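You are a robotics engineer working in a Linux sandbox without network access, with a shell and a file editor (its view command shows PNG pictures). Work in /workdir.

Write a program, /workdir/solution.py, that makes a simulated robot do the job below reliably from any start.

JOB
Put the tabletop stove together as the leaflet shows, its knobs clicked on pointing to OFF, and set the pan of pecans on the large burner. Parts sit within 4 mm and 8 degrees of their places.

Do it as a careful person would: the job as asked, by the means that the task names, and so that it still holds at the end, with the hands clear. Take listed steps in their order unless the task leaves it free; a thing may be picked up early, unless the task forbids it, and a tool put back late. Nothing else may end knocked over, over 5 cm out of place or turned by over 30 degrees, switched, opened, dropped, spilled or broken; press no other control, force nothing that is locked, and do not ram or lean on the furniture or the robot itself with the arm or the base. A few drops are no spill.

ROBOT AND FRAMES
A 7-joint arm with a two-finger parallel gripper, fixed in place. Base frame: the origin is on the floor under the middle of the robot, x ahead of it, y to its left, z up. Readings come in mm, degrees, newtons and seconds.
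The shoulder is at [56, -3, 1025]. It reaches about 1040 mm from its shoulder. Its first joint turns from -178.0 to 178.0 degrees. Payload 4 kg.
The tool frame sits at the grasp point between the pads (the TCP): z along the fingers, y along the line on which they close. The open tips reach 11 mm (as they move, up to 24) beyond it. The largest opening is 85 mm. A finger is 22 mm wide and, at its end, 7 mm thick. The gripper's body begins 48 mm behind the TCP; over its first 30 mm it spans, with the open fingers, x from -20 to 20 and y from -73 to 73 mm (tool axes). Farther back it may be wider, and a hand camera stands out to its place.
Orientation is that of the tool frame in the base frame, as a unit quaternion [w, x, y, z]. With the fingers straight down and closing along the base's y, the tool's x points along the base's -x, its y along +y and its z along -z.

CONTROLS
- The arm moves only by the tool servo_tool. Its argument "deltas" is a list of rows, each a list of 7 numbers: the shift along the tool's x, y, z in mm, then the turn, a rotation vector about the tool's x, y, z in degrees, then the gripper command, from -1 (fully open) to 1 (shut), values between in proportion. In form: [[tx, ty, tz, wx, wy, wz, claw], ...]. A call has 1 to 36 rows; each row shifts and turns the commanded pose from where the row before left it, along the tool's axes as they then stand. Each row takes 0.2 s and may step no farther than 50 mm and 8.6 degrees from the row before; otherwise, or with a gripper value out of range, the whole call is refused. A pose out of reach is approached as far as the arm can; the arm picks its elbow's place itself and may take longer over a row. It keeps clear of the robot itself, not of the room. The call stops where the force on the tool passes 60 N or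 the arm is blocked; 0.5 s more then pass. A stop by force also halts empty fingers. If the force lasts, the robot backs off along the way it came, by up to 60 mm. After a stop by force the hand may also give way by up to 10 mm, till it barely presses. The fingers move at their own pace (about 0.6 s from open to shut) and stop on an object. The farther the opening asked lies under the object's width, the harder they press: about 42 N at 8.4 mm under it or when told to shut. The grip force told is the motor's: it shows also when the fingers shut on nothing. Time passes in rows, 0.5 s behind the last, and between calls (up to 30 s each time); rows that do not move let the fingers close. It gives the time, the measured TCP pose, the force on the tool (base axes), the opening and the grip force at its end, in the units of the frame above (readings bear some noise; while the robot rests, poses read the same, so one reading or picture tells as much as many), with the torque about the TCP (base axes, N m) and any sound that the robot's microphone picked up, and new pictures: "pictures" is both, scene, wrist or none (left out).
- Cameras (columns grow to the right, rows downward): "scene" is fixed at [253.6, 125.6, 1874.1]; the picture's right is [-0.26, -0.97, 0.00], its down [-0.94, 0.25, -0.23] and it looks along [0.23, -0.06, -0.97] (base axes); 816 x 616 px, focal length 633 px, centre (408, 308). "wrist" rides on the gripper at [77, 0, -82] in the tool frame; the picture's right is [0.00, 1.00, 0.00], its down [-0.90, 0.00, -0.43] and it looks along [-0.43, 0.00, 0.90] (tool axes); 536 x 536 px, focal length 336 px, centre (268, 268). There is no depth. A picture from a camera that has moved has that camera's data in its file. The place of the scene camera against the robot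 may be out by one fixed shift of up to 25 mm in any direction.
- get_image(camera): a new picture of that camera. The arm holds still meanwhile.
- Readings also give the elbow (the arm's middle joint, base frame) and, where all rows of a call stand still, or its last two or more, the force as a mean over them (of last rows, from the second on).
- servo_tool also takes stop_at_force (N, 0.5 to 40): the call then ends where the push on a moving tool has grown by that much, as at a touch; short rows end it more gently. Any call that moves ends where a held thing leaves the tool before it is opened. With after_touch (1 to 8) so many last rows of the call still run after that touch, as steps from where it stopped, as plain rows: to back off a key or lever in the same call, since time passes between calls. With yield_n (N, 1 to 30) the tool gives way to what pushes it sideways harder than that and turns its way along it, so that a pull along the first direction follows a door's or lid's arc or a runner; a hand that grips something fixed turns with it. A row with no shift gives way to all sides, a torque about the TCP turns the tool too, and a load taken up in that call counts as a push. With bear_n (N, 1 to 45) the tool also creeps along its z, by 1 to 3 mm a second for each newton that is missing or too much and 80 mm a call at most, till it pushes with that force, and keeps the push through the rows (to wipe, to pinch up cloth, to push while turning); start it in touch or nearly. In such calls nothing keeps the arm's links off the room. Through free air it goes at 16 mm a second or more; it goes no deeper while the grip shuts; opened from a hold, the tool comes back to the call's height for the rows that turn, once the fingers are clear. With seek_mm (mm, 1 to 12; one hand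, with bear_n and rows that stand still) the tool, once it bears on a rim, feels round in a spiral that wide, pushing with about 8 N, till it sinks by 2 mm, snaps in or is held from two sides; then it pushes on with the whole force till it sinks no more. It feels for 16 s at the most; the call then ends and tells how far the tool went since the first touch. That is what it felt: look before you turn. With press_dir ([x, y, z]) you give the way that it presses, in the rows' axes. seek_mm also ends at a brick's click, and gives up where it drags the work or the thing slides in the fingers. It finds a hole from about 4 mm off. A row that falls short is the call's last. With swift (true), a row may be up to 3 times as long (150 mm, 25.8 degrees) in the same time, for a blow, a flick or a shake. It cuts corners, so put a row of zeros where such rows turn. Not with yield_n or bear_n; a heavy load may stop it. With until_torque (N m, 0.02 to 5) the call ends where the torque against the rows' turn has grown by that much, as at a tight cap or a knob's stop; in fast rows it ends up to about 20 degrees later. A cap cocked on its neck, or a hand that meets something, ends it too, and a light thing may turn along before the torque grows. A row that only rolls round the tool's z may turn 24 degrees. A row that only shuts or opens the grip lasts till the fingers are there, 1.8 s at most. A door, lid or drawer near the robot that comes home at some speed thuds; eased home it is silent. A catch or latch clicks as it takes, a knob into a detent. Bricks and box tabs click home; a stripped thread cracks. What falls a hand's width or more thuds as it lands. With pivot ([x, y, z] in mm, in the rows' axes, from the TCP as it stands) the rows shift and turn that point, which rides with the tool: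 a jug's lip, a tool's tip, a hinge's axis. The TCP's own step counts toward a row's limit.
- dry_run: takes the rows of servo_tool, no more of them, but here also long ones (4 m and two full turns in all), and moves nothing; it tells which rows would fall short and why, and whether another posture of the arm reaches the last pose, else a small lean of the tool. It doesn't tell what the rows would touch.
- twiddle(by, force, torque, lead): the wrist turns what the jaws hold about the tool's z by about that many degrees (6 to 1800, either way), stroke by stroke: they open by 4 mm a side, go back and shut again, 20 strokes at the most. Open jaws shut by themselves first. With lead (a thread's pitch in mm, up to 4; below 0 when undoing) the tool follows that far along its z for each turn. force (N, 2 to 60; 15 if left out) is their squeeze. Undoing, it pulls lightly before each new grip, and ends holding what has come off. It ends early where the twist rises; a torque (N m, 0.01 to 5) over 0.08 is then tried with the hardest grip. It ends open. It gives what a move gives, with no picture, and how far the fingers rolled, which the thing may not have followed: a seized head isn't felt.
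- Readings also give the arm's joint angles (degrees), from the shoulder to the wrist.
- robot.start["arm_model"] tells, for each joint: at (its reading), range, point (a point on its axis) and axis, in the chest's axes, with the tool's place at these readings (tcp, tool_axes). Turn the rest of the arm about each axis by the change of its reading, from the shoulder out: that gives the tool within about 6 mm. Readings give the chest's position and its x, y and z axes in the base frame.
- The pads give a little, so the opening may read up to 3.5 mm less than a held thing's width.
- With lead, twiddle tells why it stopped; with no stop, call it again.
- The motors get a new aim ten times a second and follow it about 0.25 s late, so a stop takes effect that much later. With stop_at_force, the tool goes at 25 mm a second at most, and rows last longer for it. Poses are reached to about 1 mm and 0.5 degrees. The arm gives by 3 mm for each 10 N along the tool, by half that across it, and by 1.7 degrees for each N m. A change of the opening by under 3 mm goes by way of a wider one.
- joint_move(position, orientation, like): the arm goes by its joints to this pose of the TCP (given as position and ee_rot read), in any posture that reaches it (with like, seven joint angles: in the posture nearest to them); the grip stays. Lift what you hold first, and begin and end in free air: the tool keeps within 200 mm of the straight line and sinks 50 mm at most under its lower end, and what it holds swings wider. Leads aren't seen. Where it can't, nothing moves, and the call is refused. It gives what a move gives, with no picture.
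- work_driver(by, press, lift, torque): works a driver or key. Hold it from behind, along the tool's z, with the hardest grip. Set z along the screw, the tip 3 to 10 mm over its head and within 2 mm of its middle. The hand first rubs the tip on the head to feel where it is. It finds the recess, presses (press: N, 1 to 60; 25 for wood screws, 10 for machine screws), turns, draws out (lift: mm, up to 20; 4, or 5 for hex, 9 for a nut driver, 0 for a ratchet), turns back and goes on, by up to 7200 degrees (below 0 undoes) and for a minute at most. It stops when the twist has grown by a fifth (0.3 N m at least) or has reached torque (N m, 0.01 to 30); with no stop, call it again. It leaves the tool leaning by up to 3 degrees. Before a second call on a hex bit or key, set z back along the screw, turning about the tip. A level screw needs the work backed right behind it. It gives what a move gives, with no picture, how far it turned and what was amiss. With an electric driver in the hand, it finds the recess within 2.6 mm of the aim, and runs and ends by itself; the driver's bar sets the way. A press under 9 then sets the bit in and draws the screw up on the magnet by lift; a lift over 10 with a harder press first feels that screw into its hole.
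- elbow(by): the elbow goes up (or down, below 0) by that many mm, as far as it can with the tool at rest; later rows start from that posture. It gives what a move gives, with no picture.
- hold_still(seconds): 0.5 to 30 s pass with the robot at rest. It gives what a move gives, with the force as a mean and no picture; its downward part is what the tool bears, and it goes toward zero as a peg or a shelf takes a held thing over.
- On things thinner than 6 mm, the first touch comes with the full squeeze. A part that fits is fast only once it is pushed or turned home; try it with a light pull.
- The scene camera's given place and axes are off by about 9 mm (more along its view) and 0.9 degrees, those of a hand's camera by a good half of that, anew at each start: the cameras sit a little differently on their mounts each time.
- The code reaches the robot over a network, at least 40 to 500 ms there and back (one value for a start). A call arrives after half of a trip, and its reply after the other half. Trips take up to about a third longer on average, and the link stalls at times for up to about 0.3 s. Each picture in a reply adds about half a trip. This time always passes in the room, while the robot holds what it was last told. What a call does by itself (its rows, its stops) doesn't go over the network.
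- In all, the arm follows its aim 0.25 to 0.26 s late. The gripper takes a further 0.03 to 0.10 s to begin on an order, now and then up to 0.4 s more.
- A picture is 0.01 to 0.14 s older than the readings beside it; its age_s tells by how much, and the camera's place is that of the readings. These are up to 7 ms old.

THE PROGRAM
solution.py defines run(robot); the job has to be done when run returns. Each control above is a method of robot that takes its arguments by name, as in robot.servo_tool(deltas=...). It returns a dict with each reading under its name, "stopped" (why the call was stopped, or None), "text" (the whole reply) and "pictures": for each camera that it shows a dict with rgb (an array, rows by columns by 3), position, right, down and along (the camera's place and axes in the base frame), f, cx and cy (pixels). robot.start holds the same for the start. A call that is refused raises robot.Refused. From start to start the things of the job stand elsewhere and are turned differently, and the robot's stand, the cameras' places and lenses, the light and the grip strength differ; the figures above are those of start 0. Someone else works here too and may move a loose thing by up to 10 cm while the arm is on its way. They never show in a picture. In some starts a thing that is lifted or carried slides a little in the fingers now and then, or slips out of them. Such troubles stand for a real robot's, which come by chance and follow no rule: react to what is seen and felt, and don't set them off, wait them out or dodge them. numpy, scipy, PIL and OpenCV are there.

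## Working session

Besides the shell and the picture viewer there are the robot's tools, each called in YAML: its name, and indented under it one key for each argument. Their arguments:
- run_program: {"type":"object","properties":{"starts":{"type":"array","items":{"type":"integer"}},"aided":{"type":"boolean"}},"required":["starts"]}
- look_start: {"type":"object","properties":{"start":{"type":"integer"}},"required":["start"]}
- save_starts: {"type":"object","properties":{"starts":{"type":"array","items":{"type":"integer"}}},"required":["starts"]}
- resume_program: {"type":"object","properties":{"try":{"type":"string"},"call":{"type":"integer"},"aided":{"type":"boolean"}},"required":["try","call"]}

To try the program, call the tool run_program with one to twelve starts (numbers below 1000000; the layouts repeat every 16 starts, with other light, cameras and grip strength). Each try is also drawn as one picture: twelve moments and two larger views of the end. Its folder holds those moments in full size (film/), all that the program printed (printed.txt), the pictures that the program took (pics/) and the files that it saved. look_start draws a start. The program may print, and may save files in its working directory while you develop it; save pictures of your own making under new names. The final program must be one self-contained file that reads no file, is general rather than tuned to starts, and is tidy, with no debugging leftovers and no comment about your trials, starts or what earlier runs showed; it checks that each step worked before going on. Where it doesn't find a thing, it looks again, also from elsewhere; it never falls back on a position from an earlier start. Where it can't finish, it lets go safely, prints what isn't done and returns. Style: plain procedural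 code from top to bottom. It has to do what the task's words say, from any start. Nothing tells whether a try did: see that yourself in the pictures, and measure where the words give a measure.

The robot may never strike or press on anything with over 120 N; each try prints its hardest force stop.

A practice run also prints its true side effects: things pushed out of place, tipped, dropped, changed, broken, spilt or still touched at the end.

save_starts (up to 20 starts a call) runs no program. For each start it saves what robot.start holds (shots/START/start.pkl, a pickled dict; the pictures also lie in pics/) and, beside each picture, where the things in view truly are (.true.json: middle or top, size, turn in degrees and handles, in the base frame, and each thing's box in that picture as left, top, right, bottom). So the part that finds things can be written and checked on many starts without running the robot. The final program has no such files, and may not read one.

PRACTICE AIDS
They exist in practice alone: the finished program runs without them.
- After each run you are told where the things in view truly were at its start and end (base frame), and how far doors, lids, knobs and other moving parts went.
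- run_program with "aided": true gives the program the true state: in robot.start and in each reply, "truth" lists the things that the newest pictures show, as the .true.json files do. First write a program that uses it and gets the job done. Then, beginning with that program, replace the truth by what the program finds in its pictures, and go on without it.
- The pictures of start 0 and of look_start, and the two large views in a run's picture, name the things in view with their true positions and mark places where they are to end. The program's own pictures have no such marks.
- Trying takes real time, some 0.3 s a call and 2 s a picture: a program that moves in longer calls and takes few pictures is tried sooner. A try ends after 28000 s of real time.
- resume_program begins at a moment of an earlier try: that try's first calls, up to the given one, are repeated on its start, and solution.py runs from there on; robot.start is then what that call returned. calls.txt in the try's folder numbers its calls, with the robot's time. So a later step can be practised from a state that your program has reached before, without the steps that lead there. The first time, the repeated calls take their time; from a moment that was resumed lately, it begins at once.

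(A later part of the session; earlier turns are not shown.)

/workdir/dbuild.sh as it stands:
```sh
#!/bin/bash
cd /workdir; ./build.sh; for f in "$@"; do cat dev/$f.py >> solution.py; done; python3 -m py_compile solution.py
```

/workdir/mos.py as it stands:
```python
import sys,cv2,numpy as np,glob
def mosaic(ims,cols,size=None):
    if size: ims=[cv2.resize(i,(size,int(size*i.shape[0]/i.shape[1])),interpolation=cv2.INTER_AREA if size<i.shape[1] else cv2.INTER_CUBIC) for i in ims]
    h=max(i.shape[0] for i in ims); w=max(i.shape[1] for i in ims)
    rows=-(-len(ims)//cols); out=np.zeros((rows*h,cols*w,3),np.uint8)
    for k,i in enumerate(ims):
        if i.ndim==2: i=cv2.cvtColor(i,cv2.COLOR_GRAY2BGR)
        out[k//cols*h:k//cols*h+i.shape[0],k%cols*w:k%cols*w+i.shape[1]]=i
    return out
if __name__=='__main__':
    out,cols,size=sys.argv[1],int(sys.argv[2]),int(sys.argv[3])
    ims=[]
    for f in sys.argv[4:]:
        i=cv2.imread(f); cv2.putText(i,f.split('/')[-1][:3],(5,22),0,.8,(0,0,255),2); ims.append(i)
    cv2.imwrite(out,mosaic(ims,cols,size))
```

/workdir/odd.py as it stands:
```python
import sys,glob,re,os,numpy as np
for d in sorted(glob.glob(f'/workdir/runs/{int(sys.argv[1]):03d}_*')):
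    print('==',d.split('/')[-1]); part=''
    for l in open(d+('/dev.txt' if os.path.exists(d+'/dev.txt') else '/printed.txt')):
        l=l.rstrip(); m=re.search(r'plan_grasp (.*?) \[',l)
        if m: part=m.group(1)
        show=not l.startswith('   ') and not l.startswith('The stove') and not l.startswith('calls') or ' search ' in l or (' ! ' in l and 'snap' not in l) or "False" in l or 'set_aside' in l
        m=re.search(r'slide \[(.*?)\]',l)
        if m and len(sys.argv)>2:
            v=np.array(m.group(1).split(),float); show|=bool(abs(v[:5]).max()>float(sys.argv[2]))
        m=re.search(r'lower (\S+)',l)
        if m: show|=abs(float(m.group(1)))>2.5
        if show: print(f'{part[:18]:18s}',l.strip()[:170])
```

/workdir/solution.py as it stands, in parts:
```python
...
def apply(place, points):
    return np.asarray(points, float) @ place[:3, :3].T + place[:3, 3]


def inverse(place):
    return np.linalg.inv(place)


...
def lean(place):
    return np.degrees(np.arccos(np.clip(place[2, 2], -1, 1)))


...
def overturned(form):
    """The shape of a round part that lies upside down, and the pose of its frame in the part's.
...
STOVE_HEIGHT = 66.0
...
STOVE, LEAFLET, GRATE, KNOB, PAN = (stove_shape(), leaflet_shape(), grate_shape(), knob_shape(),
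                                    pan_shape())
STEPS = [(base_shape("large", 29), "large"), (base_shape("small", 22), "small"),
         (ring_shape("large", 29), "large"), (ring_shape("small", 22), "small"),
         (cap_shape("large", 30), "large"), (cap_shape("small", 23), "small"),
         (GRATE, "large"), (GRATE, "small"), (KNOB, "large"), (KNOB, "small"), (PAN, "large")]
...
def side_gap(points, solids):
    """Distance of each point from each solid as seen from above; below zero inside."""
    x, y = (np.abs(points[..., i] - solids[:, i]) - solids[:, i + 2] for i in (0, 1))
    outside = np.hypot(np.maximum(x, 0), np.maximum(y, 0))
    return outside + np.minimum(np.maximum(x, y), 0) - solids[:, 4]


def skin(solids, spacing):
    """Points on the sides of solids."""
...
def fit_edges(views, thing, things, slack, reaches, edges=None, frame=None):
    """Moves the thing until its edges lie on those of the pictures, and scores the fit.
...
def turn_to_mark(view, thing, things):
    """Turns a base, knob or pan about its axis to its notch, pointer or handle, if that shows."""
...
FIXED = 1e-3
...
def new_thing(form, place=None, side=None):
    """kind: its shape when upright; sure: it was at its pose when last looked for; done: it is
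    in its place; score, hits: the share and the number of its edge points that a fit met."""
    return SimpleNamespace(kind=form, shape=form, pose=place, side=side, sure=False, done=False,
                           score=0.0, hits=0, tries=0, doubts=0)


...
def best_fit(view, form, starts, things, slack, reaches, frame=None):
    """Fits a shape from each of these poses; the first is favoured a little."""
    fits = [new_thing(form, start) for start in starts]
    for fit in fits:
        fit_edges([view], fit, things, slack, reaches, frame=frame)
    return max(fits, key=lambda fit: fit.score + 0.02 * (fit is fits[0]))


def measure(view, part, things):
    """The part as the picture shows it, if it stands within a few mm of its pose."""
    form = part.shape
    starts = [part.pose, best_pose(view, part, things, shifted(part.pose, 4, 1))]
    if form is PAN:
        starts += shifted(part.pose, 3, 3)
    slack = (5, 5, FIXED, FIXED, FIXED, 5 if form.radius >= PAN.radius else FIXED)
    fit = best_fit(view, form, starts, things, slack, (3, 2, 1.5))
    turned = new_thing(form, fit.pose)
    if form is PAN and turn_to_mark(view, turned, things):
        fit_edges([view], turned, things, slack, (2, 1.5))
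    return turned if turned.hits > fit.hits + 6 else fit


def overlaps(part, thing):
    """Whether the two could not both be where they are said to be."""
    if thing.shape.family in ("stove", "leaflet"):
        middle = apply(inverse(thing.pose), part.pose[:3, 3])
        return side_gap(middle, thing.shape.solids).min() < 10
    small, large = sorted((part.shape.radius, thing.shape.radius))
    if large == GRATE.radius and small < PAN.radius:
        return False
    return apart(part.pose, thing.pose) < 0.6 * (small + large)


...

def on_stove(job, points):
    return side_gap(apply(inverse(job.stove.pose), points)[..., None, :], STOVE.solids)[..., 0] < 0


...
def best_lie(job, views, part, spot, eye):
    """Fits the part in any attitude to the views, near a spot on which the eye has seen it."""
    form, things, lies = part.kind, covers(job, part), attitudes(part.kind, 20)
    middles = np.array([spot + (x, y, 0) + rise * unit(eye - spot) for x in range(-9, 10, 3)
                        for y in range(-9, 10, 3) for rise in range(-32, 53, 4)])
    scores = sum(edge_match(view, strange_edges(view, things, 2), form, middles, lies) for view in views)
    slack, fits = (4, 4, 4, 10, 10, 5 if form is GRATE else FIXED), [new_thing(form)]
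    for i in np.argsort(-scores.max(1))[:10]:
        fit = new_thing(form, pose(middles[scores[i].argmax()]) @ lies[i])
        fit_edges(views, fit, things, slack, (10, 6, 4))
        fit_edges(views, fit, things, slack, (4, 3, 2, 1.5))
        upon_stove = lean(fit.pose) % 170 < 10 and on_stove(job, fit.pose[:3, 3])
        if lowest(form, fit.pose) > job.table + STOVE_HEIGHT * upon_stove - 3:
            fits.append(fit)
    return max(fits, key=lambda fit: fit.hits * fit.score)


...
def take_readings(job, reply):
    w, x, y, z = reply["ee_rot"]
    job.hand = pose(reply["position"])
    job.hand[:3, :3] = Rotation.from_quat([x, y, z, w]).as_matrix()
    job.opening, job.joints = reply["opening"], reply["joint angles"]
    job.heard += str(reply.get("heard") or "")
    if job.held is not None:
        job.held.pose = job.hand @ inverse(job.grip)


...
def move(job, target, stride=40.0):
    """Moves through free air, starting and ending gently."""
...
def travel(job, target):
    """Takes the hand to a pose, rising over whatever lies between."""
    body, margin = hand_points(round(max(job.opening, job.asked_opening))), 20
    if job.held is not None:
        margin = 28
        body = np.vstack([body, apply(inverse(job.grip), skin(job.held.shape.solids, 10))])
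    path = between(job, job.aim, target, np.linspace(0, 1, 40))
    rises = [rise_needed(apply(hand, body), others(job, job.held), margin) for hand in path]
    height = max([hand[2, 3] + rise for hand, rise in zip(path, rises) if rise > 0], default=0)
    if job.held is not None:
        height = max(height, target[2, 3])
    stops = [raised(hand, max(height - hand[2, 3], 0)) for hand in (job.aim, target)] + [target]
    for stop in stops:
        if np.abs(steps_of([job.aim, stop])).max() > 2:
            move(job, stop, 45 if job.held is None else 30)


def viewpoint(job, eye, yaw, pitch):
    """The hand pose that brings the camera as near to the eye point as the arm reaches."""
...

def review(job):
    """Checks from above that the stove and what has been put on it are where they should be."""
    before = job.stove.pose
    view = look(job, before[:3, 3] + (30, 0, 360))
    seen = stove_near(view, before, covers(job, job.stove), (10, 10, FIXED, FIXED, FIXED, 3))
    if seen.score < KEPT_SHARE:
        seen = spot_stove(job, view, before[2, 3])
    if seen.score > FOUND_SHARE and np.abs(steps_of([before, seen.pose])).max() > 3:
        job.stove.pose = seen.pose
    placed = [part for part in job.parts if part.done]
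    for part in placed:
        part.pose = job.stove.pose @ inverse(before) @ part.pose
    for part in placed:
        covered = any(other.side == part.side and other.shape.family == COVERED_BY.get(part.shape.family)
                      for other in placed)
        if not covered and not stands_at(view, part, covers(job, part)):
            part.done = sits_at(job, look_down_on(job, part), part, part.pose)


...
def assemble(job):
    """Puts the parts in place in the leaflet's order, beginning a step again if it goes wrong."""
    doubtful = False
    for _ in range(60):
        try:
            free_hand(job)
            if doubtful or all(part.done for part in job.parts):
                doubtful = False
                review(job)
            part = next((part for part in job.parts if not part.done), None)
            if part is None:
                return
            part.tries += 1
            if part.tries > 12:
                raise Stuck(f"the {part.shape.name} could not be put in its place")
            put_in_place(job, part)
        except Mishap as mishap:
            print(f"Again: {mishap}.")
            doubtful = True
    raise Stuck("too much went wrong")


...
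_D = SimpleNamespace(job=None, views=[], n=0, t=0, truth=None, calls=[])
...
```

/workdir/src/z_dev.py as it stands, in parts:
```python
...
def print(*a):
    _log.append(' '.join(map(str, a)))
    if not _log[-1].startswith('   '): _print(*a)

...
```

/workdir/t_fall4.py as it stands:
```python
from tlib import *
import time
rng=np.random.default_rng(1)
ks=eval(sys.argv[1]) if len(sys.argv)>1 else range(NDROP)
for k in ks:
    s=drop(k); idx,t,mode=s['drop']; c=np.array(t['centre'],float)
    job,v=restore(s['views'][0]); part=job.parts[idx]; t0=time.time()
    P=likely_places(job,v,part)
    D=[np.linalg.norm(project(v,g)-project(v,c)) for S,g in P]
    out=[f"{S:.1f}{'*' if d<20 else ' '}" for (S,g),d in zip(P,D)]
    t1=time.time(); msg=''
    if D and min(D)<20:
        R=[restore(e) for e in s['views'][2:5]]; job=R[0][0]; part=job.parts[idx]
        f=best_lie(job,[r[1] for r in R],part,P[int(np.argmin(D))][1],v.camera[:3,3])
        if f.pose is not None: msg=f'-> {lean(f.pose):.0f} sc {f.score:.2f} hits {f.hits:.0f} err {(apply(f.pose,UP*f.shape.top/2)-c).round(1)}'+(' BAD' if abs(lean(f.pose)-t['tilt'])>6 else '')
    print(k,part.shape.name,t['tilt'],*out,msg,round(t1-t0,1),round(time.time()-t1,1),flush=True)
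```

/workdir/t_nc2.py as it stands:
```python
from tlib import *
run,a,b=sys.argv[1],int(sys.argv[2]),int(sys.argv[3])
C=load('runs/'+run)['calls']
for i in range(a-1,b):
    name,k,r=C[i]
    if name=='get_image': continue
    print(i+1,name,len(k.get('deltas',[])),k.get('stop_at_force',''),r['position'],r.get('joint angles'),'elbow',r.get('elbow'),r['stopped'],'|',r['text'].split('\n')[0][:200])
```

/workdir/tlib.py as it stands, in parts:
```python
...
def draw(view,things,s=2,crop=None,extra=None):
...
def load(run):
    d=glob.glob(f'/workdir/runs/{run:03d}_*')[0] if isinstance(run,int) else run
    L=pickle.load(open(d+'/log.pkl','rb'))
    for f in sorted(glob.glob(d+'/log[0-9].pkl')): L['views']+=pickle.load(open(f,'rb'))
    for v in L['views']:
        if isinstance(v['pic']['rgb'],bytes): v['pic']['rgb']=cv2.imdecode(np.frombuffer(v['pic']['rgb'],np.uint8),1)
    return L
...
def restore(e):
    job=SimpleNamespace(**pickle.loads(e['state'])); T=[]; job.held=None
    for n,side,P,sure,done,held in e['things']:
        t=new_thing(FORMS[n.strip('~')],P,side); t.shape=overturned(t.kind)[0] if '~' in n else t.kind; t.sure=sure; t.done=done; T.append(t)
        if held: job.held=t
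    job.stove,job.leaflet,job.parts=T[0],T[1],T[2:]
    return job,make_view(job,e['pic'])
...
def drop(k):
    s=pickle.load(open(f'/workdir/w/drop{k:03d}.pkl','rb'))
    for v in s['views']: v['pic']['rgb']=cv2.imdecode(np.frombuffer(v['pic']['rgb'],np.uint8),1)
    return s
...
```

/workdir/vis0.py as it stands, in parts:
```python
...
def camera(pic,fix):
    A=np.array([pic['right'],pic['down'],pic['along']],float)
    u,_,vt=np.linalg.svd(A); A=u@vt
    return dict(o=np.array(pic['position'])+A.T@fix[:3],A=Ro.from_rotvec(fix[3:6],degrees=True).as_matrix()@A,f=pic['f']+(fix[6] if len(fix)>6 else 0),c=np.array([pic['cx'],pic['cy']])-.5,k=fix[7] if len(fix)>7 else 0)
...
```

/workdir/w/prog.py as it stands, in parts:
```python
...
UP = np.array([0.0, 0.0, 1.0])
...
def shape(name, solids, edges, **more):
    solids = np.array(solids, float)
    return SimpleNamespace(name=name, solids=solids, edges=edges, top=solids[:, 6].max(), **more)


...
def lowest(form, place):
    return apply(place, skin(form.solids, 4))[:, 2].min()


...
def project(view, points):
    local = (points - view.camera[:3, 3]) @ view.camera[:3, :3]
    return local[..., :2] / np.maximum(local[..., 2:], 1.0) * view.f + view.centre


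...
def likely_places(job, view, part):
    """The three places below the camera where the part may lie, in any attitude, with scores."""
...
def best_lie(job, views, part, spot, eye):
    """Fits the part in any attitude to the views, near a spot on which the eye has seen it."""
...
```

run_program:
  starts: [224,227,234]
  aided: true

```text
start 224: the program ran to its end; ended at 1886 s after 560 calls; force stops 0; side effects: none; picture: runs/022_start224/film.png
truly, at the start (base frame, mm): tabletop stove middle [514.0, -40.0, 787.0], turned -89.0 degrees; large burner base middle [515.0, 293.0, 753.0], turned 166.0 degrees; large flame ring middle [430.0, 454.0, 749.0], turned -32.0 degrees; large burner cap middle [409.0, 253.0, 747.0], turned -94.0 degrees; burner grate middle [673.0, 329.0, 769.0], turned 9.0 degrees; small burner base middle [527.0, -433.0, 753.0], turned -100.0 degrees; small flame ring middle [389.0, -386.0, 749.0], turned 99.0 degrees; small burner cap middle [625.0, -354.0, 747.0], turned -83.0 degrees; burner grate middle [793.0, -379.0, 769.0], turned -55.0 degrees; pecan pan middle [794.0, -107.0, 781.0], turned 93.0 degrees; stove knob middle [514.0, 430.0, 752.0], turned 18.0 degrees; stove knob middle [472.0, -350.0, 752.0], turned 89.0 degrees
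truly, at the end (base frame, mm): tabletop stove middle [514.0, -40.0, 787.0], turned -89.0 degrees; large burner base middle [553.0, 60.0, 819.0], turned -90.0 degrees; large flame ring middle [553.0, 60.0, 835.0], turned -90.0 degrees; large burner cap middle [553.0, 61.0, 845.0], turned -55.0 degrees; burner grate middle [554.0, 61.0, 835.0], turned -89.0 degrees; small burner base middle [556.0, -140.0, 819.0], turned -89.0 degrees; small flame ring middle [556.0, -140.0, 835.0], turned 145.0 degrees; small burner cap middle [557.0, -140.0, 845.0], turned 4.0 degrees; burner grate middle [555.0, -140.0, 835.0], turned -89.0 degrees; pecan pan middle [794.0, -107.0, 781.0], turned 93.0 degrees; stove knob middle [416.0, 58.0, 821.0], turned -89.0 degrees
DROP flip large burner base v 11 pitch 73 at [514. 324. 740.] [([471.0, 397.0, 753.0], 180)]
Again: dropped.
DROP near large flame ring v 36 pitch 25 at [ 483. -325.  740.] [([483.0, -322.0, 756.0], 25)]
Again: dropped.
Again: the large flame ring has slipped out of the fingers.
DROP flip large burner cap v 63 pitch 73 at [498. 313. 740.] [([465.0, 342.0, 747.0], 180)]
Again: dropped.
Again: the small burner cap is not between the fingers.
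DROP flip knob v 108 pitch 73 at [ 466. -332.  740.] [([518.0, 433.0, 752.0], 0), ([507.0, -300.0, 752.0], 0)]
Again: dropped.
DROP edge knob v 122 pitch 13 at [ 521. -232.  806.] [([982.0, -1101.0, 759.0], 90), ([416.0, 58.0, 821.0], 0)]
Again: dropped.
Again: the knob cannot be reached.
Again: the knob cannot be reached.
Again: the knob cannot be reached.
Stopped: the knob was not found.
Not in place: knob, pan
calls 560 views 195 sim time 1885.5 cpu 372

start 227: the program ran to its end; ended at 1388 s after 365 calls; force stops 0; side effects: none; picture: runs/022_start227/film.png
truly, at the start (base frame, mm): tabletop stove middle [516.0, -132.0, 787.0], turned -90.0 degrees; large burner base middle [437.0, 146.0, 753.0], turned -42.0 degrees; large flame ring middle [508.0, 327.0, 749.0], turned -138.0 degrees; large burner cap middle [406.0, 288.0, 747.0], turned -30.0 degrees; burner grate middle [713.0, 233.0, 769.0], turned 77.0 degrees; small burner base middle [488.0, -397.0, 753.0], turned -79.0 degrees; small flame ring middle [434.0, -544.0, 749.0], turned 115.0 degrees; small burner cap middle [510.0, -487.0, 747.0], turned -103.0 degrees; burner grate middle [683.0, -494.0, 769.0], turned 149.0 degrees; pecan pan middle [838.0, -240.0, 781.0], turned 28.0 degrees; stove knob middle [567.0, 131.0, 752.0], turned -170.0 degrees; stove knob middle [404.0, -410.0, 752.0], turned -55.0 degrees
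truly, at the end (base frame, mm): tabletop stove middle [516.0, -132.0, 787.0], turned -90.0 degrees; burner grate middle [555.0, -32.0, 835.0], turned 90.0 degrees; small burner base middle [556.0, -232.0, 819.0], turned -90.0 degrees; small burner cap middle [556.0, -230.0, 845.0], turned -88.0 degrees; burner grate middle [557.0, -232.0, 835.0], turned -180.0 degrees; pecan pan middle [599.0, -68.0, 905.0], turned -24.0 degrees; stove knob middle [419.0, -232.0, 821.0], turned -90.0 degrees; stove knob middle [419.0, -32.0, 821.0], turned -90.0 degrees; stove leaflet middle [925.0, 158.0, 873.0], turned -89.0 degrees
DROP side large flame ring v 21 pitch 55 at [537. 237. 741.] [([541.0, 213.0, 749.0], 0)]
Again: dropped.
Again: the grate is not between the fingers.
DROP flip knob v 65 pitch 73 at [ 493. -471.  741.] [([567.0, 131.0, 752.0], 0), ([534.0, -449.0, 752.0], 0)]
Again: dropped.
DROP stove pan v 84 pitch 0 at [548. -48. 807.] [([599.0, -68.0, 905.0], 0)]
Again: dropped.
Stopped: the grate was not found.
Not in place: grate, pan
calls 365 views 132 sim time 1387.2 cpu 423

start 234: the program ran to its end; ended at 1340 s after 356 calls; force stops 0; side effects: none; picture: runs/022_start234/film.png
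truly, at the start (base frame, mm): tabletop stove middle [439.0, -18.0, 787.0], turned -89.0 degrees; large burner base middle [402.0, 256.0, 753.0], turned -99.0 degrees; large flame ring middle [402.0, 373.0, 749.0], turned 70.0 degrees; large burner cap middle [318.0, 401.0, 747.0], turned 90.0 degrees; burner grate middle [569.0, 328.0, 769.0], turned 24.0 degrees; small burner base middle [323.0, -319.0, 753.0], turned -96.0 degrees; small flame ring middle [448.0, -495.0, 749.0], turned -23.0 degrees; small burner cap middle [424.0, -414.0, 747.0], turned 5.0 degrees; burner grate middle [557.0, -364.0, 769.0], turned -89.0 degrees; pecan pan middle [753.0, -105.0, 781.0], turned 52.0 degrees; stove knob middle [308.0, 239.0, 752.0], turned -113.0 degrees; stove knob middle [413.0, -269.0, 752.0], turned -151.0 degrees
truly, at the end (base frame, mm): tabletop stove middle [439.0, -18.0, 787.0], turned -89.0 degrees; large burner base middle [477.0, 82.0, 819.0], turned -89.0 degrees; burner grate middle [478.0, 82.0, 835.0], turned 1.0 degrees; small burner base middle [480.0, -118.0, 819.0], turned -90.0 degrees; small burner cap middle [481.0, -118.0, 845.0], turned 5.0 degrees; burner grate middle [481.0, -117.0, 835.0], turned -89.0 degrees; pecan pan middle [510.0, 105.0, 905.0], turned 67.0 degrees; stove knob middle [340.0, 81.0, 821.0], turned -88.0 degrees; stove knob middle [343.0, -119.0, 821.0], turned -90.0 degrees
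DROP stove large flame ring v 21 pitch 5 at [ 369. -188.  806.] [([368.0, -188.0, 815.0], 0)]
Again: dropped.
DROP near knob v 65 pitch 12 at [ 412. -329.  740.] [([340.0, 81.0, 821.0], 0), ([414.0, -340.0, 752.0], 0)]
Again: dropped.
DROP stove pan v 79 pitch 0 at [489.  47. 806.] [([510.0, 105.0, 905.0], 0)]
Again: dropped.
Stopped: the grate was not found.
Not in place: grate, pan
calls 356 views 127 sim time 1339.8 cpu 421
```

```bash
cd /workdir; python3 odd.py 22 | grep -v "search \|heard\|thud" | cut -c1-150; grep -n "best_lie\|plan_righting\|release at" runs/022_start224/dev.txt | cut -c1-210
```

```text
== 022_start224
                   DROP flip large burner base v 11 pitch 73 at [514. 324. 740.] [([471.0, 397.0, 753.0], 180)]
                   Again: dropped.
                   [57 t=224 v18] set_aside done
small burner base  DROP near large flame ring v 36 pitch 25 at [ 483. -325.  740.] [([483.0, -322.0, 756.0], 25)]
small burner base  Again: dropped.
large flame ring   [134 t=466] ! stopped in row 9: the held thing left the tool; the commanded pose is now the measured one None [485.6, -317.4, 857.5
large flame ring   Again: the large flame ring has slipped out of the fingers.
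small flame ring   DROP flip large burner cap v 63 pitch 73 at [498. 313. 740.] [([465.0, 342.0, 747.0], 180)]
small flame ring   Again: dropped.
small flame ring   [219 t=739 v70] set_aside done
large burner cap   [253 t=846 v82] stands_at False sc 0.15 small burner cap
large burner cap   Again: the small burner cap is not between the fingers.
grate              DROP flip knob v 108 pitch 73 at [ 466. -332.  740.] [([518.0, 433.0, 752.0], 0), ([507.0, -300.0, 752.0], 0)]
grate              Again: dropped.
knob               DROP edge knob v 122 pitch 13 at [ 521. -232.  806.] [([982.0, -1101.0, 759.0], 90), ([416.0, 58.0, 821.0], 0)]
knob               Again: dropped.
knob               Again: the knob cannot be reached.
knob               Again: the knob cannot be reached.
knob               Again: the knob cannot be reached.
knob               Stopped: the knob was not found.
knob               Not in place: knob, pan
== 022_start227
small burner base  DROP side large flame ring v 21 pitch 55 at [537. 237. 741.] [([541.0, 213.0, 749.0], 0)]
small burner base  Again: dropped.
grate              [150 t=438 v49] stands_at False sc 0.14 grate
grate              Again: the grate is not between the fingers.
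grate              DROP flip knob v 65 pitch 73 at [ 493. -471.  741.] [([567.0, 131.0, 752.0], 0), ([534.0, -449.0, 752.0], 0)]
grate              Again: dropped.
knob               DROP stove pan v 84 pitch 0 at [548. -48. 807.] [([599.0, -68.0, 905.0], 0)]
knob               Again: dropped.
knob               [271 t=794 v85] stands_at False sc 0.25 grate
knob               [273 t=798 v86] sits_at False sc 0.25 [ 0.  0.  0.  0. -0.  0.] grate
knob               Stopped: the grate was not found.
knob               Not in place: grate, pan
== 022_start234
small burner base  DROP stove large flame ring v 21 pitch 5 at [ 369. -188.  806.] [([368.0, -188.0, 815.0], 0)]
small burner base  Again: dropped.
knob               DROP near knob v 65 pitch 12 at [ 412. -329.  740.] [([340.0, 81.0, 821.0], 0), ([414.0, -340.0, 752.0], 0)]
knob               Again: dropped.
knob               DROP stove pan v 79 pitch 0 at [489.  47. 806.] [([510.0, 105.0, 905.0], 0)]
knob               Again: dropped.
knob               [260 t=730 v80] stands_at False sc 0.23 grate
knob               [262 t=734 v81] sits_at False sc 0.32 [-0.  0.  0. -0.  0.  0.] grate
knob               Stopped: the grate was not found.
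knob               Not in place: grate, pan
28:   [43 t=155 v16] best_lie large burner base spot [470.5 395.2 753.4] -> [470.4 396.7 766.4] h128.6 l179.8 sc 0.71 hits 285
29:   [43 t=155 v16] plan_righting large burner base pick [123.7 -50.    0. ] wrist [-78.   50.6 -32.8] room 22 strain 19
31:   [55 t=219] release at [508.6 298.9 783.7] h20.2 l119.2 left 61 low -1.2 [-78.   68.9  -0. ] [103.7, 96.2, 75.2, 82.1, -19.7, 57.0, -95.1]
33:   [65 t=253 v22] best_lie large burner base spot [480.3 318.  753.4] -> [480.3 317.9 740.2] h-0.0 l0.2 sc 0.80 hits 517
52:   [125 t=434 v41] best_lie large flame ring spot [ 489.1 -320.6  749.4] -> [ 480.6 -327.3  747.1] h-6.1 l29.4 sc 0.57 hits 278
63:   [148 t=512 v49] best_lie large flame ring spot [ 487.1 -323.5  749.4] -> [ 478.9 -328.9  747.9] h-1.4 l26.8 sc 0.75 hits 359
81:   [207 t=682 v68] best_lie large burner cap spot [465.3 341.1 747.4] -> [464.9 341.6 756.1] h-77.5 l179.6 sc 0.81 hits 388
82:   [207 t=682 v68] plan_righting large burner cap pick [ 61.8 -40.    0. ] wrist [-27.7  86.4 -36.8] room 42 strain 14
84:   [217 t=735] release at [500.2 307.5 771. ] h140.8 l109.2 left 71 low -0.4 [-77.5  69.2   0.2] [104.9, 106.9, 90.1, 82.1, -39.0, 63.3, -81.8]
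86:   [227 t=767 v74] best_lie large burner cap spot [469.  331.6 747.4] -> [469.1 331.9 740.3] h0.1 l1.0 sc 0.79 hits 207
99:   [264 t=885 v87] best_lie small burner cap spot [ 533.  -315.4  747.4] -> [ 532.6 -315.7  740.2] h-0.2 l2.2 sc 0.74 hits 198
123:   [350 t=1131 v113] best_lie knob spot [ 506.4 -300.   752.4] -> [ 506.3 -300.2  739.8] h-0.5 l0.1 sc 0.86 hits 289
140:   [397 t=1266 v127] best_lie knob spot [ 520.8 -106.6  818.4] -> [ 506.4 -123.9  858.7] h-179.3 l155.2 sc 0.19 hits 56
142:   [405 t=1300 v131] best_lie knob spot [284.9 -70.6 752.4] -> [327.8 -86.1 802.2] h179.6 l94.5 sc 0.23 hits 68
144:   [415 t=1337 v135] best_lie knob spot [329.9 -73.6 752.4] -> [358.3 -82.2 809.6] h179.5 l111.0 sc 0.31 hits 92
146:   [423 t=1369 v139] best_lie knob spot [ 533.9 -193.6  818.4] -> [ 524.6 -192.   836.8] h1.5 l74.5 sc 0.26 hits 59
148:   [431 t=1403 v143] best_lie knob spot [323.2  93.4 752.4] -> [335.  100.7 798.9] h-0.2 l76.8 sc 0.30 hits 91
150:   [440 t=1437 v147] best_lie knob spot [ 653.9 -160.6  818.4] -> [ 635.9 -169.6  777.6] h180.0 l100.2 sc 0.50 hits 46
151:   [440 t=1437 v147] plan_righting knob pick [-156.8   33.3   39.3] wrist [-41.  116.8 176.9] room -20 strain 462
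159:   [457 t=1492 v152] best_lie knob spot [ 647.7 -169.6  775.5] -> [ 628.9 -177.7  801.5] h-179.8 l120.9 sc 0.46 hits 32
160:   [457 t=1492 v152] plan_righting knob pick [18.6 -0.9  0.7] wrist [  0.4  60.7 -19. ] room -37 strain 1
167:   [473 t=1545 v157] best_lie knob spot [ 639.1 -177.4  795.4] -> [ 660.5 -189.6  771.6] h-1.0 l73.4 sc 0.73 hits 57
168:   [473 t=1545 v157] plan_righting knob pick [13.   2.4 19.6] wrist [ 20.8  66.5 -31.5] room -26 strain 6
175:   [489 t=1597 v162] best_lie knob spot [ 649.  -189.7  775.1] -> [ 635.5 -191.1  775.1] h-180.0 l101.6 sc 0.44 hits 39
177:   [498 t=1631 v166] best_lie knob spot [ 651.3 -169.   818.4] -> [ 635.8 -176.5  778.4] h179.9 l99.5 sc 0.45 hits 41
179:   [506 t=1666 v170] best_lie knob spot [285.  -69.9 752.4] -> [327.4 -86.6 792.3] h-0.2 l83.1 sc 0.22 hits 69
181:   [514 t=1700 v174] best_lie knob spot [649.2  23.3 818.4] -> [665.4  19.5 847.5] h179.6 l102.2 sc 0.36 hits 96
183:   [522 t=1732 v178] best_lie knob spot [ 531.  -192.9  818.4] -> [ 524.6 -192.9  836.4] h1.8 l72.4 sc 0.30 hits 69
185:   [530 t=1768 v182] best_lie knob spot [330.  -72.9 752.4] -> [350.6 -88.  798.6] h180.0 l123.0 sc 0.28 hits 92
187:   [541 t=1806 v186] best_lie knob spot [323.9  90.  752.4] -> [329.7  90.7 780.8] h-0.1 l65.4 sc 0.35 hits 99
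189:   [550 t=1839 v190] best_lie knob spot [576.6 160.7 818.4] -> [574.4 141.6 787.4] h3.9 l98.8 sc 0.30 hits 39
191:   [558 t=1868 v194] best_lie knob spot [649.2  59.3 818.4] -> [654.9  50.6 791.5] h180.0 l101.7 sc 0.37 hits 51
```

```bash
cd /workdir; python3 t_nc2.py 022_start224 44 62 | cut -c1-150; python3 t_nc2.py 022_start224 208 224 | cut -c1-150; python3 - <<'E'
from tlib import *
import glob
for d in sorted(glob.glob('/workdir/runs/019_*')+glob.glob('/workdir/runs/02[02]_*')):
    C=pickle.load(open(d+'/log.pkl','rb'))['calls']
    E=np.array([c[2]['elbow'] for c in C if 'elbow' in c[2]])
    print(d[-12:],np.sort(E[:,2])[:8], any('leant' in c[2]['text'] for c in C))
E
```

```text
44 servo_tool 25  [468.4, 384.3, 869.4] [39.4, 67.9, -19.4, 30.9, 16.7, 109.0, -3.3] elbow [365.0, 242.7, 1184.2] None | t: 169.0
45 servo_tool 25  [460.7, 398.8, 864.2] [57.8, 46.9, -17.7, 99.4, 78.6, 64.0, 41.7] elbow [229.4, 256.1, 1313.9] None | t: 174.8
47 servo_tool 12 5 [459.0, 399.3, 808.2] [59.3, 53.1, -15.6, 100.5, 83.7, 61.5, 33.4] elbow [235.1, 284.3, 1279.3] None | t: 183.5
48 servo_tool 10 5 [459.6, 398.9, 783.7] [60.1, 56.3, -14.5, 100.1, 85.8, 61.1, 30.2] elbow [238.3, 298.8, 1259.8] None | t: 186.3
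50 servo_tool 3  [459.7, 399.0, 784.0] [60.1, 56.2, -14.5, 100.1, 85.8, 61.0, 30.2] elbow [239.4, 298.2, 1258.8] None | t: 188.7
51 servo_tool 9  [458.7, 399.4, 841.6] [59.0, 49.4, -16.4, 100.1, 80.7, 62.9, 37.9] elbow [227.7, 271.0, 1299.2] None | t: 200.8
52 servo_tool 25  [467.0, 363.3, 841.4] [24.1, 41.5, -24.9, 92.0, 19.1, 41.8, 8.8] elbow [315.1, 111.2, 1341.9] None | t: 206.7
53 servo_tool 25  [475.7, 326.4, 841.9] [104.6, 89.7, 78.9, 85.6, -17.0, 57.3, -89.7] elbow [-34.3, 407.6, 1019.7] None | t: 212.5
54 servo_tool 7  [475.1, 326.9, 803.0] [104.2, 93.2, 76.8, 83.9, -18.6, 57.0, -92.6] elbow [-34.0, 407.7, 997.6] None | t: 214.7
55 servo_tool 21 5 [475.4, 326.4, 771.5] [103.7, 96.2, 75.2, 82.1, -19.7, 57.0, -95.1] elbow [-30.3, 406.9, 972.7] stopped in row 19: the force on the
56 servo_tool 3  [475.4, 326.6, 771.7] [103.7, 96.2, 75.2, 82.1, -19.7, 57.0, -95.2] elbow [-30.3, 406.9, 972.7] None | t: 220.9
57 servo_tool 11  [418.0, 374.6, 799.8] [108.4, 93.3, 76.3, 76.5, -17.4, 67.8, -97.1] elbow [-60.9, 401.3, 995.3] None | t: 224.0
58 servo_tool 19  [467.4, 273.5, 1005.5] [56.5, 15.9, 29.1, 100.2, -11.5, 48.4, 10.3] elbow [131.7, 97.1, 1429.3] None | t: 228.8
60 servo_tool 25  [456.9, 327.1, 875.5] [39.7, 36.4, -1.8, 88.3, 4.4, 54.2, 113.0] elbow [255.2, 155.4, 1363.9] None | t: 239.8
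62 servo_tool 25  [500.1, 333.7, 876.2] [51.2, 44.9, 27.2, 75.1, -20.3, 67.5, 15.1] elbow [250.7, 228.1, 1321.2] None | t: 246.4
208 servo_tool 19  [466.3, 334.9, 851.6] [45.8, 55.5, 26.2, 61.2, -26.7, 88.8, -9.4] elbow [308.2, 248.4, 1259.8] None | t: 693.5
209 servo_tool 19  [463.7, 346.5, 846.1] [64.5, 62.3, 21.0, 55.8, 12.1, 89.7, 49.2] elbow [224.8, 334.3, 1219.0] None | t: 698.1
211 servo_tool 11 5 [463.9, 347.7, 791.9] [64.3, 66.8, 20.0, 56.5, 11.8, 85.1, 47.0] elbow [233.7, 347.7, 1188.8] None | t: 703.9
212 servo_tool 11 5 [463.2, 347.1, 765.9] [64.2, 69.0, 19.6, 56.7, 11.6, 82.9, 45.9] elbow [238.7, 353.6, 1174.0] None | t: 707.0
214 servo_tool 3  [463.1, 347.0, 766.2] [64.0, 68.9, 19.4, 56.6, 11.5, 83.1, 46.2] elbow [237.4, 348.8, 1174.2] None | t: 709.4
215 servo_tool 7  [463.6, 346.7, 797.9] [64.5, 66.3, 21.0, 56.6, 10.9, 85.4, 48.1] elbow [230.2, 346.4, 1192.6] None | t: 722.4
216 servo_tool 35  [481.4, 323.4, 799.1] [105.0, 104.2, 91.8, 84.0, -38.2, 63.3, -78.5] elbow [-34.7, 398.4, 916.1] None | t: 730.3
217 servo_tool 21 5 [481.5, 323.3, 768.0] [104.9, 106.9, 90.1, 82.1, -39.0, 63.3, -81.8] elbow [-33.7, 390.4, 897.3] stopped in row 19: the force on t
218 servo_tool 3  [481.5, 323.3, 768.0] [104.9, 106.9, 90.1, 82.1, -39.0, 63.3, -81.8] elbow [-33.7, 390.4, 897.3] None | t: 736.4
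219 servo_tool 11  [424.1, 371.6, 796.4] [109.3, 103.4, 91.7, 76.7, -34.8, 73.0, -85.1] elbow [-65.4, 386.0, 920.7] None | t: 739.4
220 servo_tool 19  [460.0, 278.7, 1005.4] [73.1, 18.6, 51.1, 101.3, -22.7, 50.7, 21.3] elbow [106.6, 131.3, 1422.4] None | t: 744.2
222 servo_tool 25  [451.7, 337.4, 856.9] [51.8, 38.7, 16.4, 89.1, -10.5, 52.8, 126.2] elbow [224.9, 204.4, 1352.7] None | t: 753.8
224 servo_tool 25  [482.9, 343.4, 856.1] [62.4, 49.4, 45.2, 79.1, -35.1, 68.6, 25.9] elbow [216.7, 283.7, 1294.7] None | t: 760.3
/019_start10 [1234.9 1236.1 1238.1 1238.8 1241.2 1249.9 1255.1 1257.5] False
019_start112 [1179.8 1182.2 1185.2 1185.9 1186.6 1186.6 1188.  1188.9] False
019_start121 [1203.9 1204.9 1213.2 1232.1 1235.  1236.  1242.1 1245.1] False
019_start139 [1225.1 1225.1 1233.4 1237.7 1239.  1247.4 1247.5 1249.1] False
020_start202 [1238.  1238.8 1244.4 1245.4 1249.6 1251.1 1253.5 1253.6] False
020_start208 [1205.4 1211.8 1213.8 1213.9 1215.2 1216.3 1216.6 1220.1] False
020_start210 [1242.2 1243.1 1254.4 1258.5 1261.3 1261.5 1263.1 1269.6] False
022_start224 [875.5 875.5 883.6 897.3 897.3 916.1 920.7 922.7] False
022_start227 [ 993.6  993.6 1041.9 1122.9 1122.9 1171.7 1177.8 1178.8] False
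022_start234 [1192.8 1192.8 1201.6 1214.9 1217.  1225.  1228.2 1229.6] False
```

View /workdir/runs/022_start224/film.png

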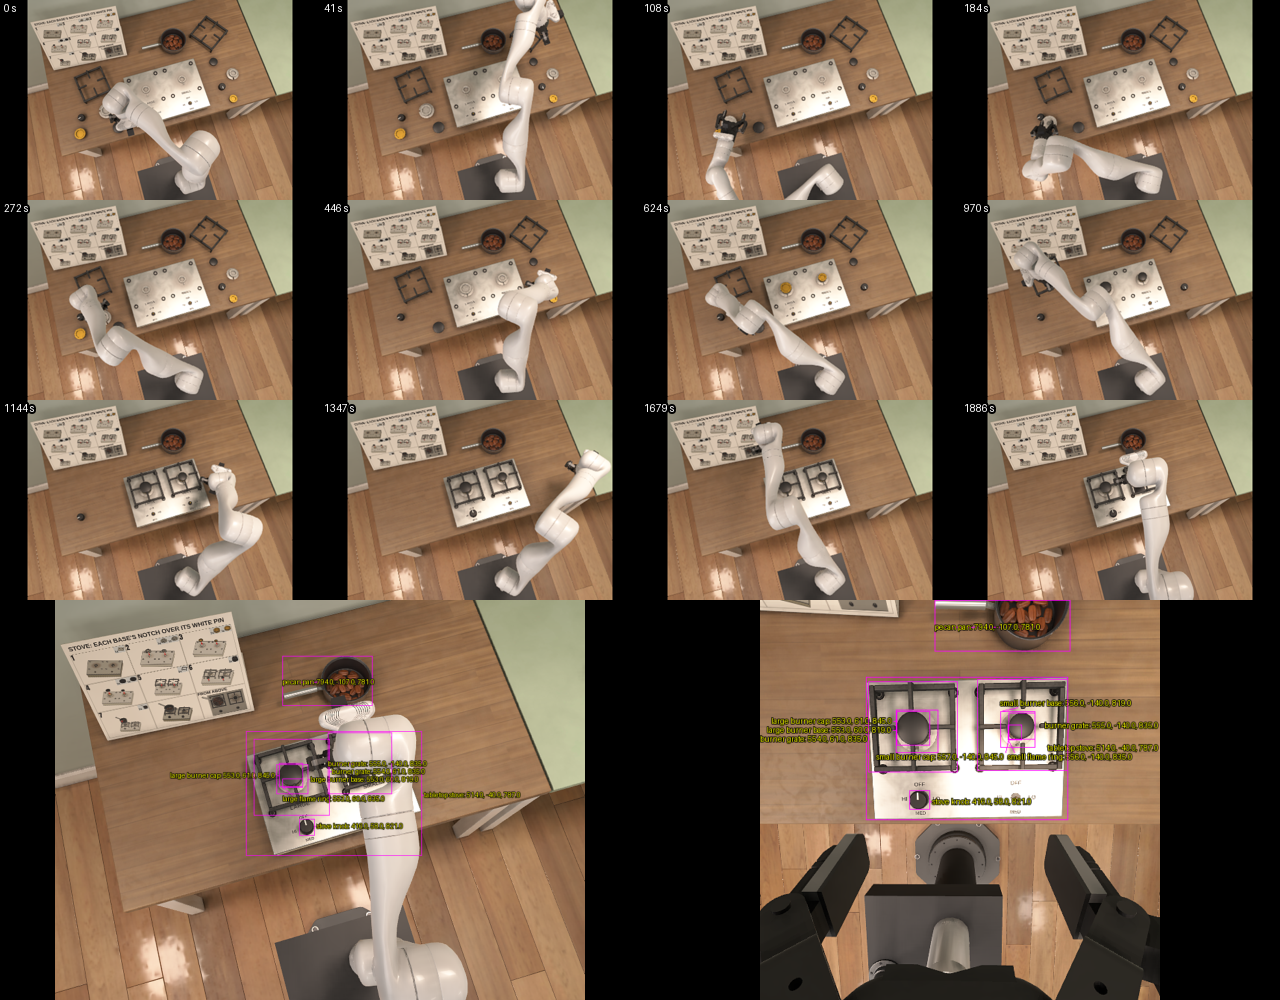

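```bash
cd /workdir; cat > ed.py <<'E'
def sub(p,a,b,new):
    s=open(p).read(); i=s.index(a); j=s.index(b,i) if b else len(s); open(p,'w').write(s[:i]+new+s[j:])
def rep(p,a,b):
    s=open(p).read(); assert s.count(a)==1,(a,s.count(a)); open(p,'w').write(s.replace(a,b))
A,B,C,D,E,Z=['/workdir/src/'+n+'.py' for n in 'a_shapes b_see c_find d_move e_job z_dev'.split()]
E
python3 - <<'X'
from ed import *
rep(C,'''def on_stove(job, points):
    return side_gap(apply(inverse(job.stove.pose), points)[..., None, :], STOVE.solids)[..., 0] < 0
''','''def on_stove(job, points):
    return side_gap(apply(inverse(job.stove.pose), points)[:, None], STOVE.solids)[:, 0] < -3
''')
sub(C,'        upon_stove = lean(fit.pose)',None,'''        points = apply(fit.pose, skin(form.solids, 6))
        if fit.hits > 110 and (points[:, 2] > job.table + STOVE_HEIGHT * on_stove(job, points) - 4).all():
            fits.append(fit)
    return max(fits, key=lambda fit: fit.hits * fit.score)
''')
rep(C,'''        fit_edges(views, fit, things, slack, (10, 6, 4))
''','''        fit_edges(views, fit, things, slack, (10, 6, 4))
        if form is PAN:
            fit = max((turned_pan(view, fit, things) for view in views), key=lambda pan: pan.score)
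''')
sub(C,'    fit = best_fit(view, form, starts, things, slack, (3, 2, 1.5))','def overlaps','''    fit = best_fit(view, form, starts, things, slack, (3, 2, 1.5))
    return turned_pan(view, fit, things) if form is PAN else fit


''')
rep(C,'def measure(view, part, things):','''def turned_pan(view, pan, things):
    """The pan turned to where the picture shows its handle, if more of its edges fit then."""
    fits = [new_thing(PAN, pan.pose), new_thing(PAN, pan.pose)]
    turn_to_mark(view, fits[1], things)
    for fit in fits:
        fit_edges([view], fit, things, (5, 5, FIXED, FIXED, FIXED, 5), (2, 1.5))
    return fits[1] if fits[1].hits > fits[0].hits + 6 else fits[0]


def measure(view, part, things):''')
rep(E,'''    for part in placed:
        covered =''','''    wanted = next_part(job)
    for part in placed if wanted is None or wanted.sure else ():
        covered =''')
rep(E,'''    """Checks from above that the stove and what has been put on it are where they should be."""''',
'''    """Checks from above that the stove and what has been put on it are where they should be.
    The parts are not judged while a lost one may lie on top of them."""''')
rep(E,'''def review(job):''','''def next_part(job):
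    return next((part for part in job.parts if not part.done), None)


def review(job):''')
rep(E,"            part = next((part for part in job.parts if not part.done), None)\n","            part = next_part(job)\n")
rep(E,"if doubtful or all(part.done for part in job.parts):","if doubtful or next_part(job) is None:")
rep(D,'''    job.opening, job.joints = reply["opening"], reply["joint angles"]
''','''    job.opening, job.joints, job.elbow = reply["opening"], reply["joint angles"], reply["elbow"]
''')
rep(D,'''            move(job, stop, 45 if job.held is None else 30)
''','''            move(job, stop, 45 if job.held is None else 30)
        if job.table is not None and job.elbow[2] < job.table + 330:
            take_readings(job, job.robot.elbow(by=200))
''')
X
cat > dev/resume.py <<'E'

# ---- resume from a logged view
def _load_state(job, run, i):
    V = _pk.load(open(f'/workdir/runs/{run}/log.pkl', 'rb'))['views']
    for k in range(1, i // 70 + 1): V += _pk.load(open(f'/workdir/runs/{run}/log{k}.pkl', 'rb'))
    e = V[i]
    vars(job).update(_pk.loads(e['state']))
    job.elbow = job.robot.start['elbow']
    for t, (n, side, P, sure, done, held) in zip([job.stove, job.leaflet] + job.parts, e['things']):
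        t.pose, t.sure, t.done, t.tries = P, sure, done, 0
        if '~' in n: t.shape = overturned(t.kind)[0]
        if held: job.held = t
    next_part(job).tries = 1
def _run(robot):
    job = SimpleNamespace(robot=robot, held=None, stove=new_thing(STOVE), leaflet=new_thing(LEAFLET), parts=[new_thing(form, side=side) for form, side in STEPS])
    _D.job = job
    _load_state(job, *RESUME)
    try:
        assemble(job)
        print('DONE')
    except Stuck as s:
        print('Stuck', s)
E
cat > rs.sh <<'E'
#!/bin/bash
# rs.sh RUN VIEW : build a resuming solution and tell the call number
cd /workdir; ./dbuild.sh resume; echo "RESUME = ('$1', $2)" >> solution.py
python3 -c "
from tlib import *
print('call', load('runs/$1')['views'][$2]['n'])"
E
chmod +x rs.sh; ./rs.sh 022_start227 84; python3 t_fall4.py "range(30)" | cut -c1-120; sed -n 265,272p runs/022_start227/calls.txt
```

```text
1590 w/prog.py
call 269
0 small burner base 0 5.2* 1.6  1.6   1.0 3.1
1 small burner cap 0 4.7* 1.9  1.8  -> 2 sc 0.68 hits 187 err [-0.1 -0.6 -0.1] 1.8 4.9
2 knob 0 4.3* 2.8  2.8  -> 0 sc 0.70 hits 230 err [-0.2 -0.9 -0.5] 1.4 4.8
3 large burner base 0 5.7* 1.4  1.4  -> 0 sc 0.70 hits 440 err [ 0.4 -1.2  0. ] 1.2 5.3
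4 large burner cap 8 3.4* 2.2  2.1  -> 10 sc 0.72 hits 188 err [ 0.1 -0.5 -0.5] 3.8 4.2
5 small flame ring 0 3.0* 2.7  1.7  -> 1 sc 0.81 hits 411 err [ 0.3 -0.8 -0. ] 3.4 6.5
6 small burner base 0 4.6* 3.1  3.0  -> 0 sc 0.65 hits 420 err [ 0.2  0.2 -0. ] 2.8 5.6
7 small flame ring 180 4.8* 0.9  0.9  -> 179 sc 0.69 hits 346 err [ 0.6 -0.3 -0.3] 0.4 5.2
8 small burner cap 180 4.4* 1.3  1.3  -> 180 sc 0.71 hits 341 err [ 0.6 -0.2  1.6] 1.2 4.1
9 knob 17 3.0* 2.5  2.3  -> 16 sc 0.74 hits 221 err [0.1 0.1 0.3] 0.7 3.8
10 large burner cap 180  0.0 0.0
11 large burner base 35 5.1* 1.6  1.6  -> 35 sc 0.76 hits 470 err [-0.1 -0.2 -0.3] 1.6 6.0
12 knob 0 4.7* 2.9  1.5  -> 0 sc 0.82 hits 271 err [-0.8  0.9  0.1] 1.9 5.0
13 small burner base 0 3.3* 2.9  1.6  -> 0 sc 0.79 hits 509 err [-0.1  0.3  0.4] 2.1 5.5
14 large burner base 180 4.3* 2.5  2.3  -> 180 sc 0.71 hits 304 err [-0.4  1.   0.4] 1.5 6.0
15 small burner cap 180 4.5* 1.4  1.3  -> 179 sc 0.75 hits 360 err [0.  0.8 1.8] 1.3 5.9
16 knob 90 2.2* 2.0  1.8  -> 89 sc 0.72 hits 207 err [ 0.  -1.3 -0.5] 0.7 4.7
17 large burner base 0 5.5* 1.5  1.4  -> 0 sc 0.76 hits 494 err [ 0.7 -0.9 -0.3] 1.4 5.3
18 small burner base 9 5.0* 0.9  0.7  -> 9 sc 0.83 hits 528 err [ 0.8 -0.4  0.1] 0.9 5.0
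19 large flame ring 0 4.0* 1.9  1.1  -> 0 sc 0.81 hits 393 err [ 0.2 -0.5 -0.3] 1.2 4.9
20 small burner cap 0 3.9* 2.4  1.6  -> 1 sc 0.75 hits 208 err [ 1.1 -0.3 -0. ] 1.8 4.3
21 large burner cap 0 3.3* 1.4  1.4  -> 1 sc 0.75 hits 202 err [ 0.8 -0.8 -0.3] 3.8 4.1
22 small flame ring 180 3.6* 2.2  1.6  -> 179 sc 0.73 hits 294 err [ 0.8 -0.8 -0.8] 1.0 4.9
23 knob 0 3.5* 2.7  2.1  -> 0 sc 0.71 hits 204 err [ 1.2 -0.4 -0.1] 1.2 4.1
24 large flame ring 72 2.4  2.0* 1.3   3.7 5.2
25 small burner base 0 4.5* 1.6  1.6  -> 0 sc 0.71 hits 423 err [-1.1  0.1 -0.6] 1.3 5.4
26 small burner cap 0 3.3* 3.0  2.8  -> 2 sc 0.67 hits 183 err [-0.7  0.3  0. ] 4.0 5.7
27 large burner cap 180 4.3* 2.2  1.9  -> 180 sc 0.75 hits 361 err [-0.7  0.2  1.9] 0.9 5.6
28 knob 180 3.4  2.3* 1.7  -> 179 sc 0.80 hits 300 err [-0.4  0.8  0.5] 0.7 4.7
29 large burner base 0 5.5* 1.4  1.4  -> 0 sc 0.74 hits 451 err [-0.7  0.3  0.3] 1.8 6.6
265 781.9 s servo_tool
266 784.4 s servo_tool
267 787.1 s servo_tool
268 790.2 s servo_tool
269 790.5 s get_image
270 794.1 s servo_tool
271 794.5 s get_image
272 798.3 s servo_tool
```

```bash
cd /workdir; cat > t_f5.py <<'E'
from tlib import *
import prog
for k in (0,24):
    s=drop(k); idx,t,mode=s['drop']; c=np.array(t['centre'],float); print(t,mode)
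    job,v=restore(s['views'][0]); part=job.parts[idx]
    P=likely_places(job,v,part); D=[np.linalg.norm(project(v,g)-project(v,c)) for S,g in P]
    R=[restore(e) for e in s['views'][2:5]]; job=R[0][0]; part=job.parts[idx]
    old=prog.fit_edges
    def fe(views,fit,things,slack,reaches):
        r=old(views,fit,things,slack,reaches)
        if len(reaches)==4: print('   ',apply(fit.pose,UP*fit.shape.top/2),round(lean(fit.pose)),round(fit.score,2),fit.hits,round(lowest(fit.shape,fit.pose)-job.table,1))
        return r
    prog.fit_edges=fe
    f=best_lie(job,[r[1] for r in R],part,P[int(np.argmin(D))][1],v.camera[:3,3])
    prog.fit_edges=old
    cv2.imwrite(f'w/o{k}.png',mosaic([draw(r[1],[],1) for r in R],3,400))
cv2.imwrite('w/o.png',np.vstack([cv2.imread('w/o0.png'),cv2.imread('w/o24.png')]))
E
python3 t_f5.py
```

```text
{'name': 'small burner base', 'centre': [1006.0, 1.0, 753.0], 'size': [67.0, 68.0, 26.0], 'yaw': -37.0, 'tilt': 0, 'foot_top_z': [740.0, 766.0]} side
    [1005.93   -0.87  753.75] 0 0.84 101.0 0.5
    [1011.42   -3.54  741.64] 178 0.54 76.0 -12.3
    [1016.37    3.4   723.27] 36 0.47 55.0 -40.8
    [1023.39    5.79  722.36] 35 0.41 46.0 -41.4
    [1020.67    1.47  726.46] 141 0.45 57.0 -37.7
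    [1022.37   -4.75  720.85] 30 0.37 55.0 -40.6
    [1003.12   15.85  749.25] 137 0.48 39.0 -15.5
    [998.12   1.51 753.27] 123 0.43 67.0 -14.2
    [1007.3    -5.72  743.1 ] 120 0.28 48.0 -25.7
    [990.34   4.6  760.54] 162 0.58 68.0 1.1
{'name': 'large flame ring', 'centre': [473.0, -247.0, 768.0], 'size': [58.0, 58.0, 18.0], 'yaw': -162.0, 'tilt': 72, 'foot_top_z': [728.0, 808.0]} near
    [ 473.43 -238.62  774.79] 54 0.34 78.0 9.2
    [ 472.22 -245.87  768.66] 72 0.76 259.0 -0.1
    [ 474.13 -245.42  764.53] 122 0.36 95.0 -5.1
    [ 472.7  -244.47  767.33] 68 0.45 138.0 -0.9
    [ 471.2  -248.63  770.6 ] 103 0.4 131.0 -0.0
    [ 465.84 -235.06  779.93] 71 0.31 65.0 11.3
    [ 470.99 -245.09  768.57] 117 0.33 91.0 -1.7
    [ 473.27 -241.21  767.05] 64 0.34 101.0 -0.5
    [ 476.   -234.83  743.68] 10 0.3 55.0 -8.7
    [ 490.11 -232.58  762.43] 102 0.31 46.0 -8.1
```

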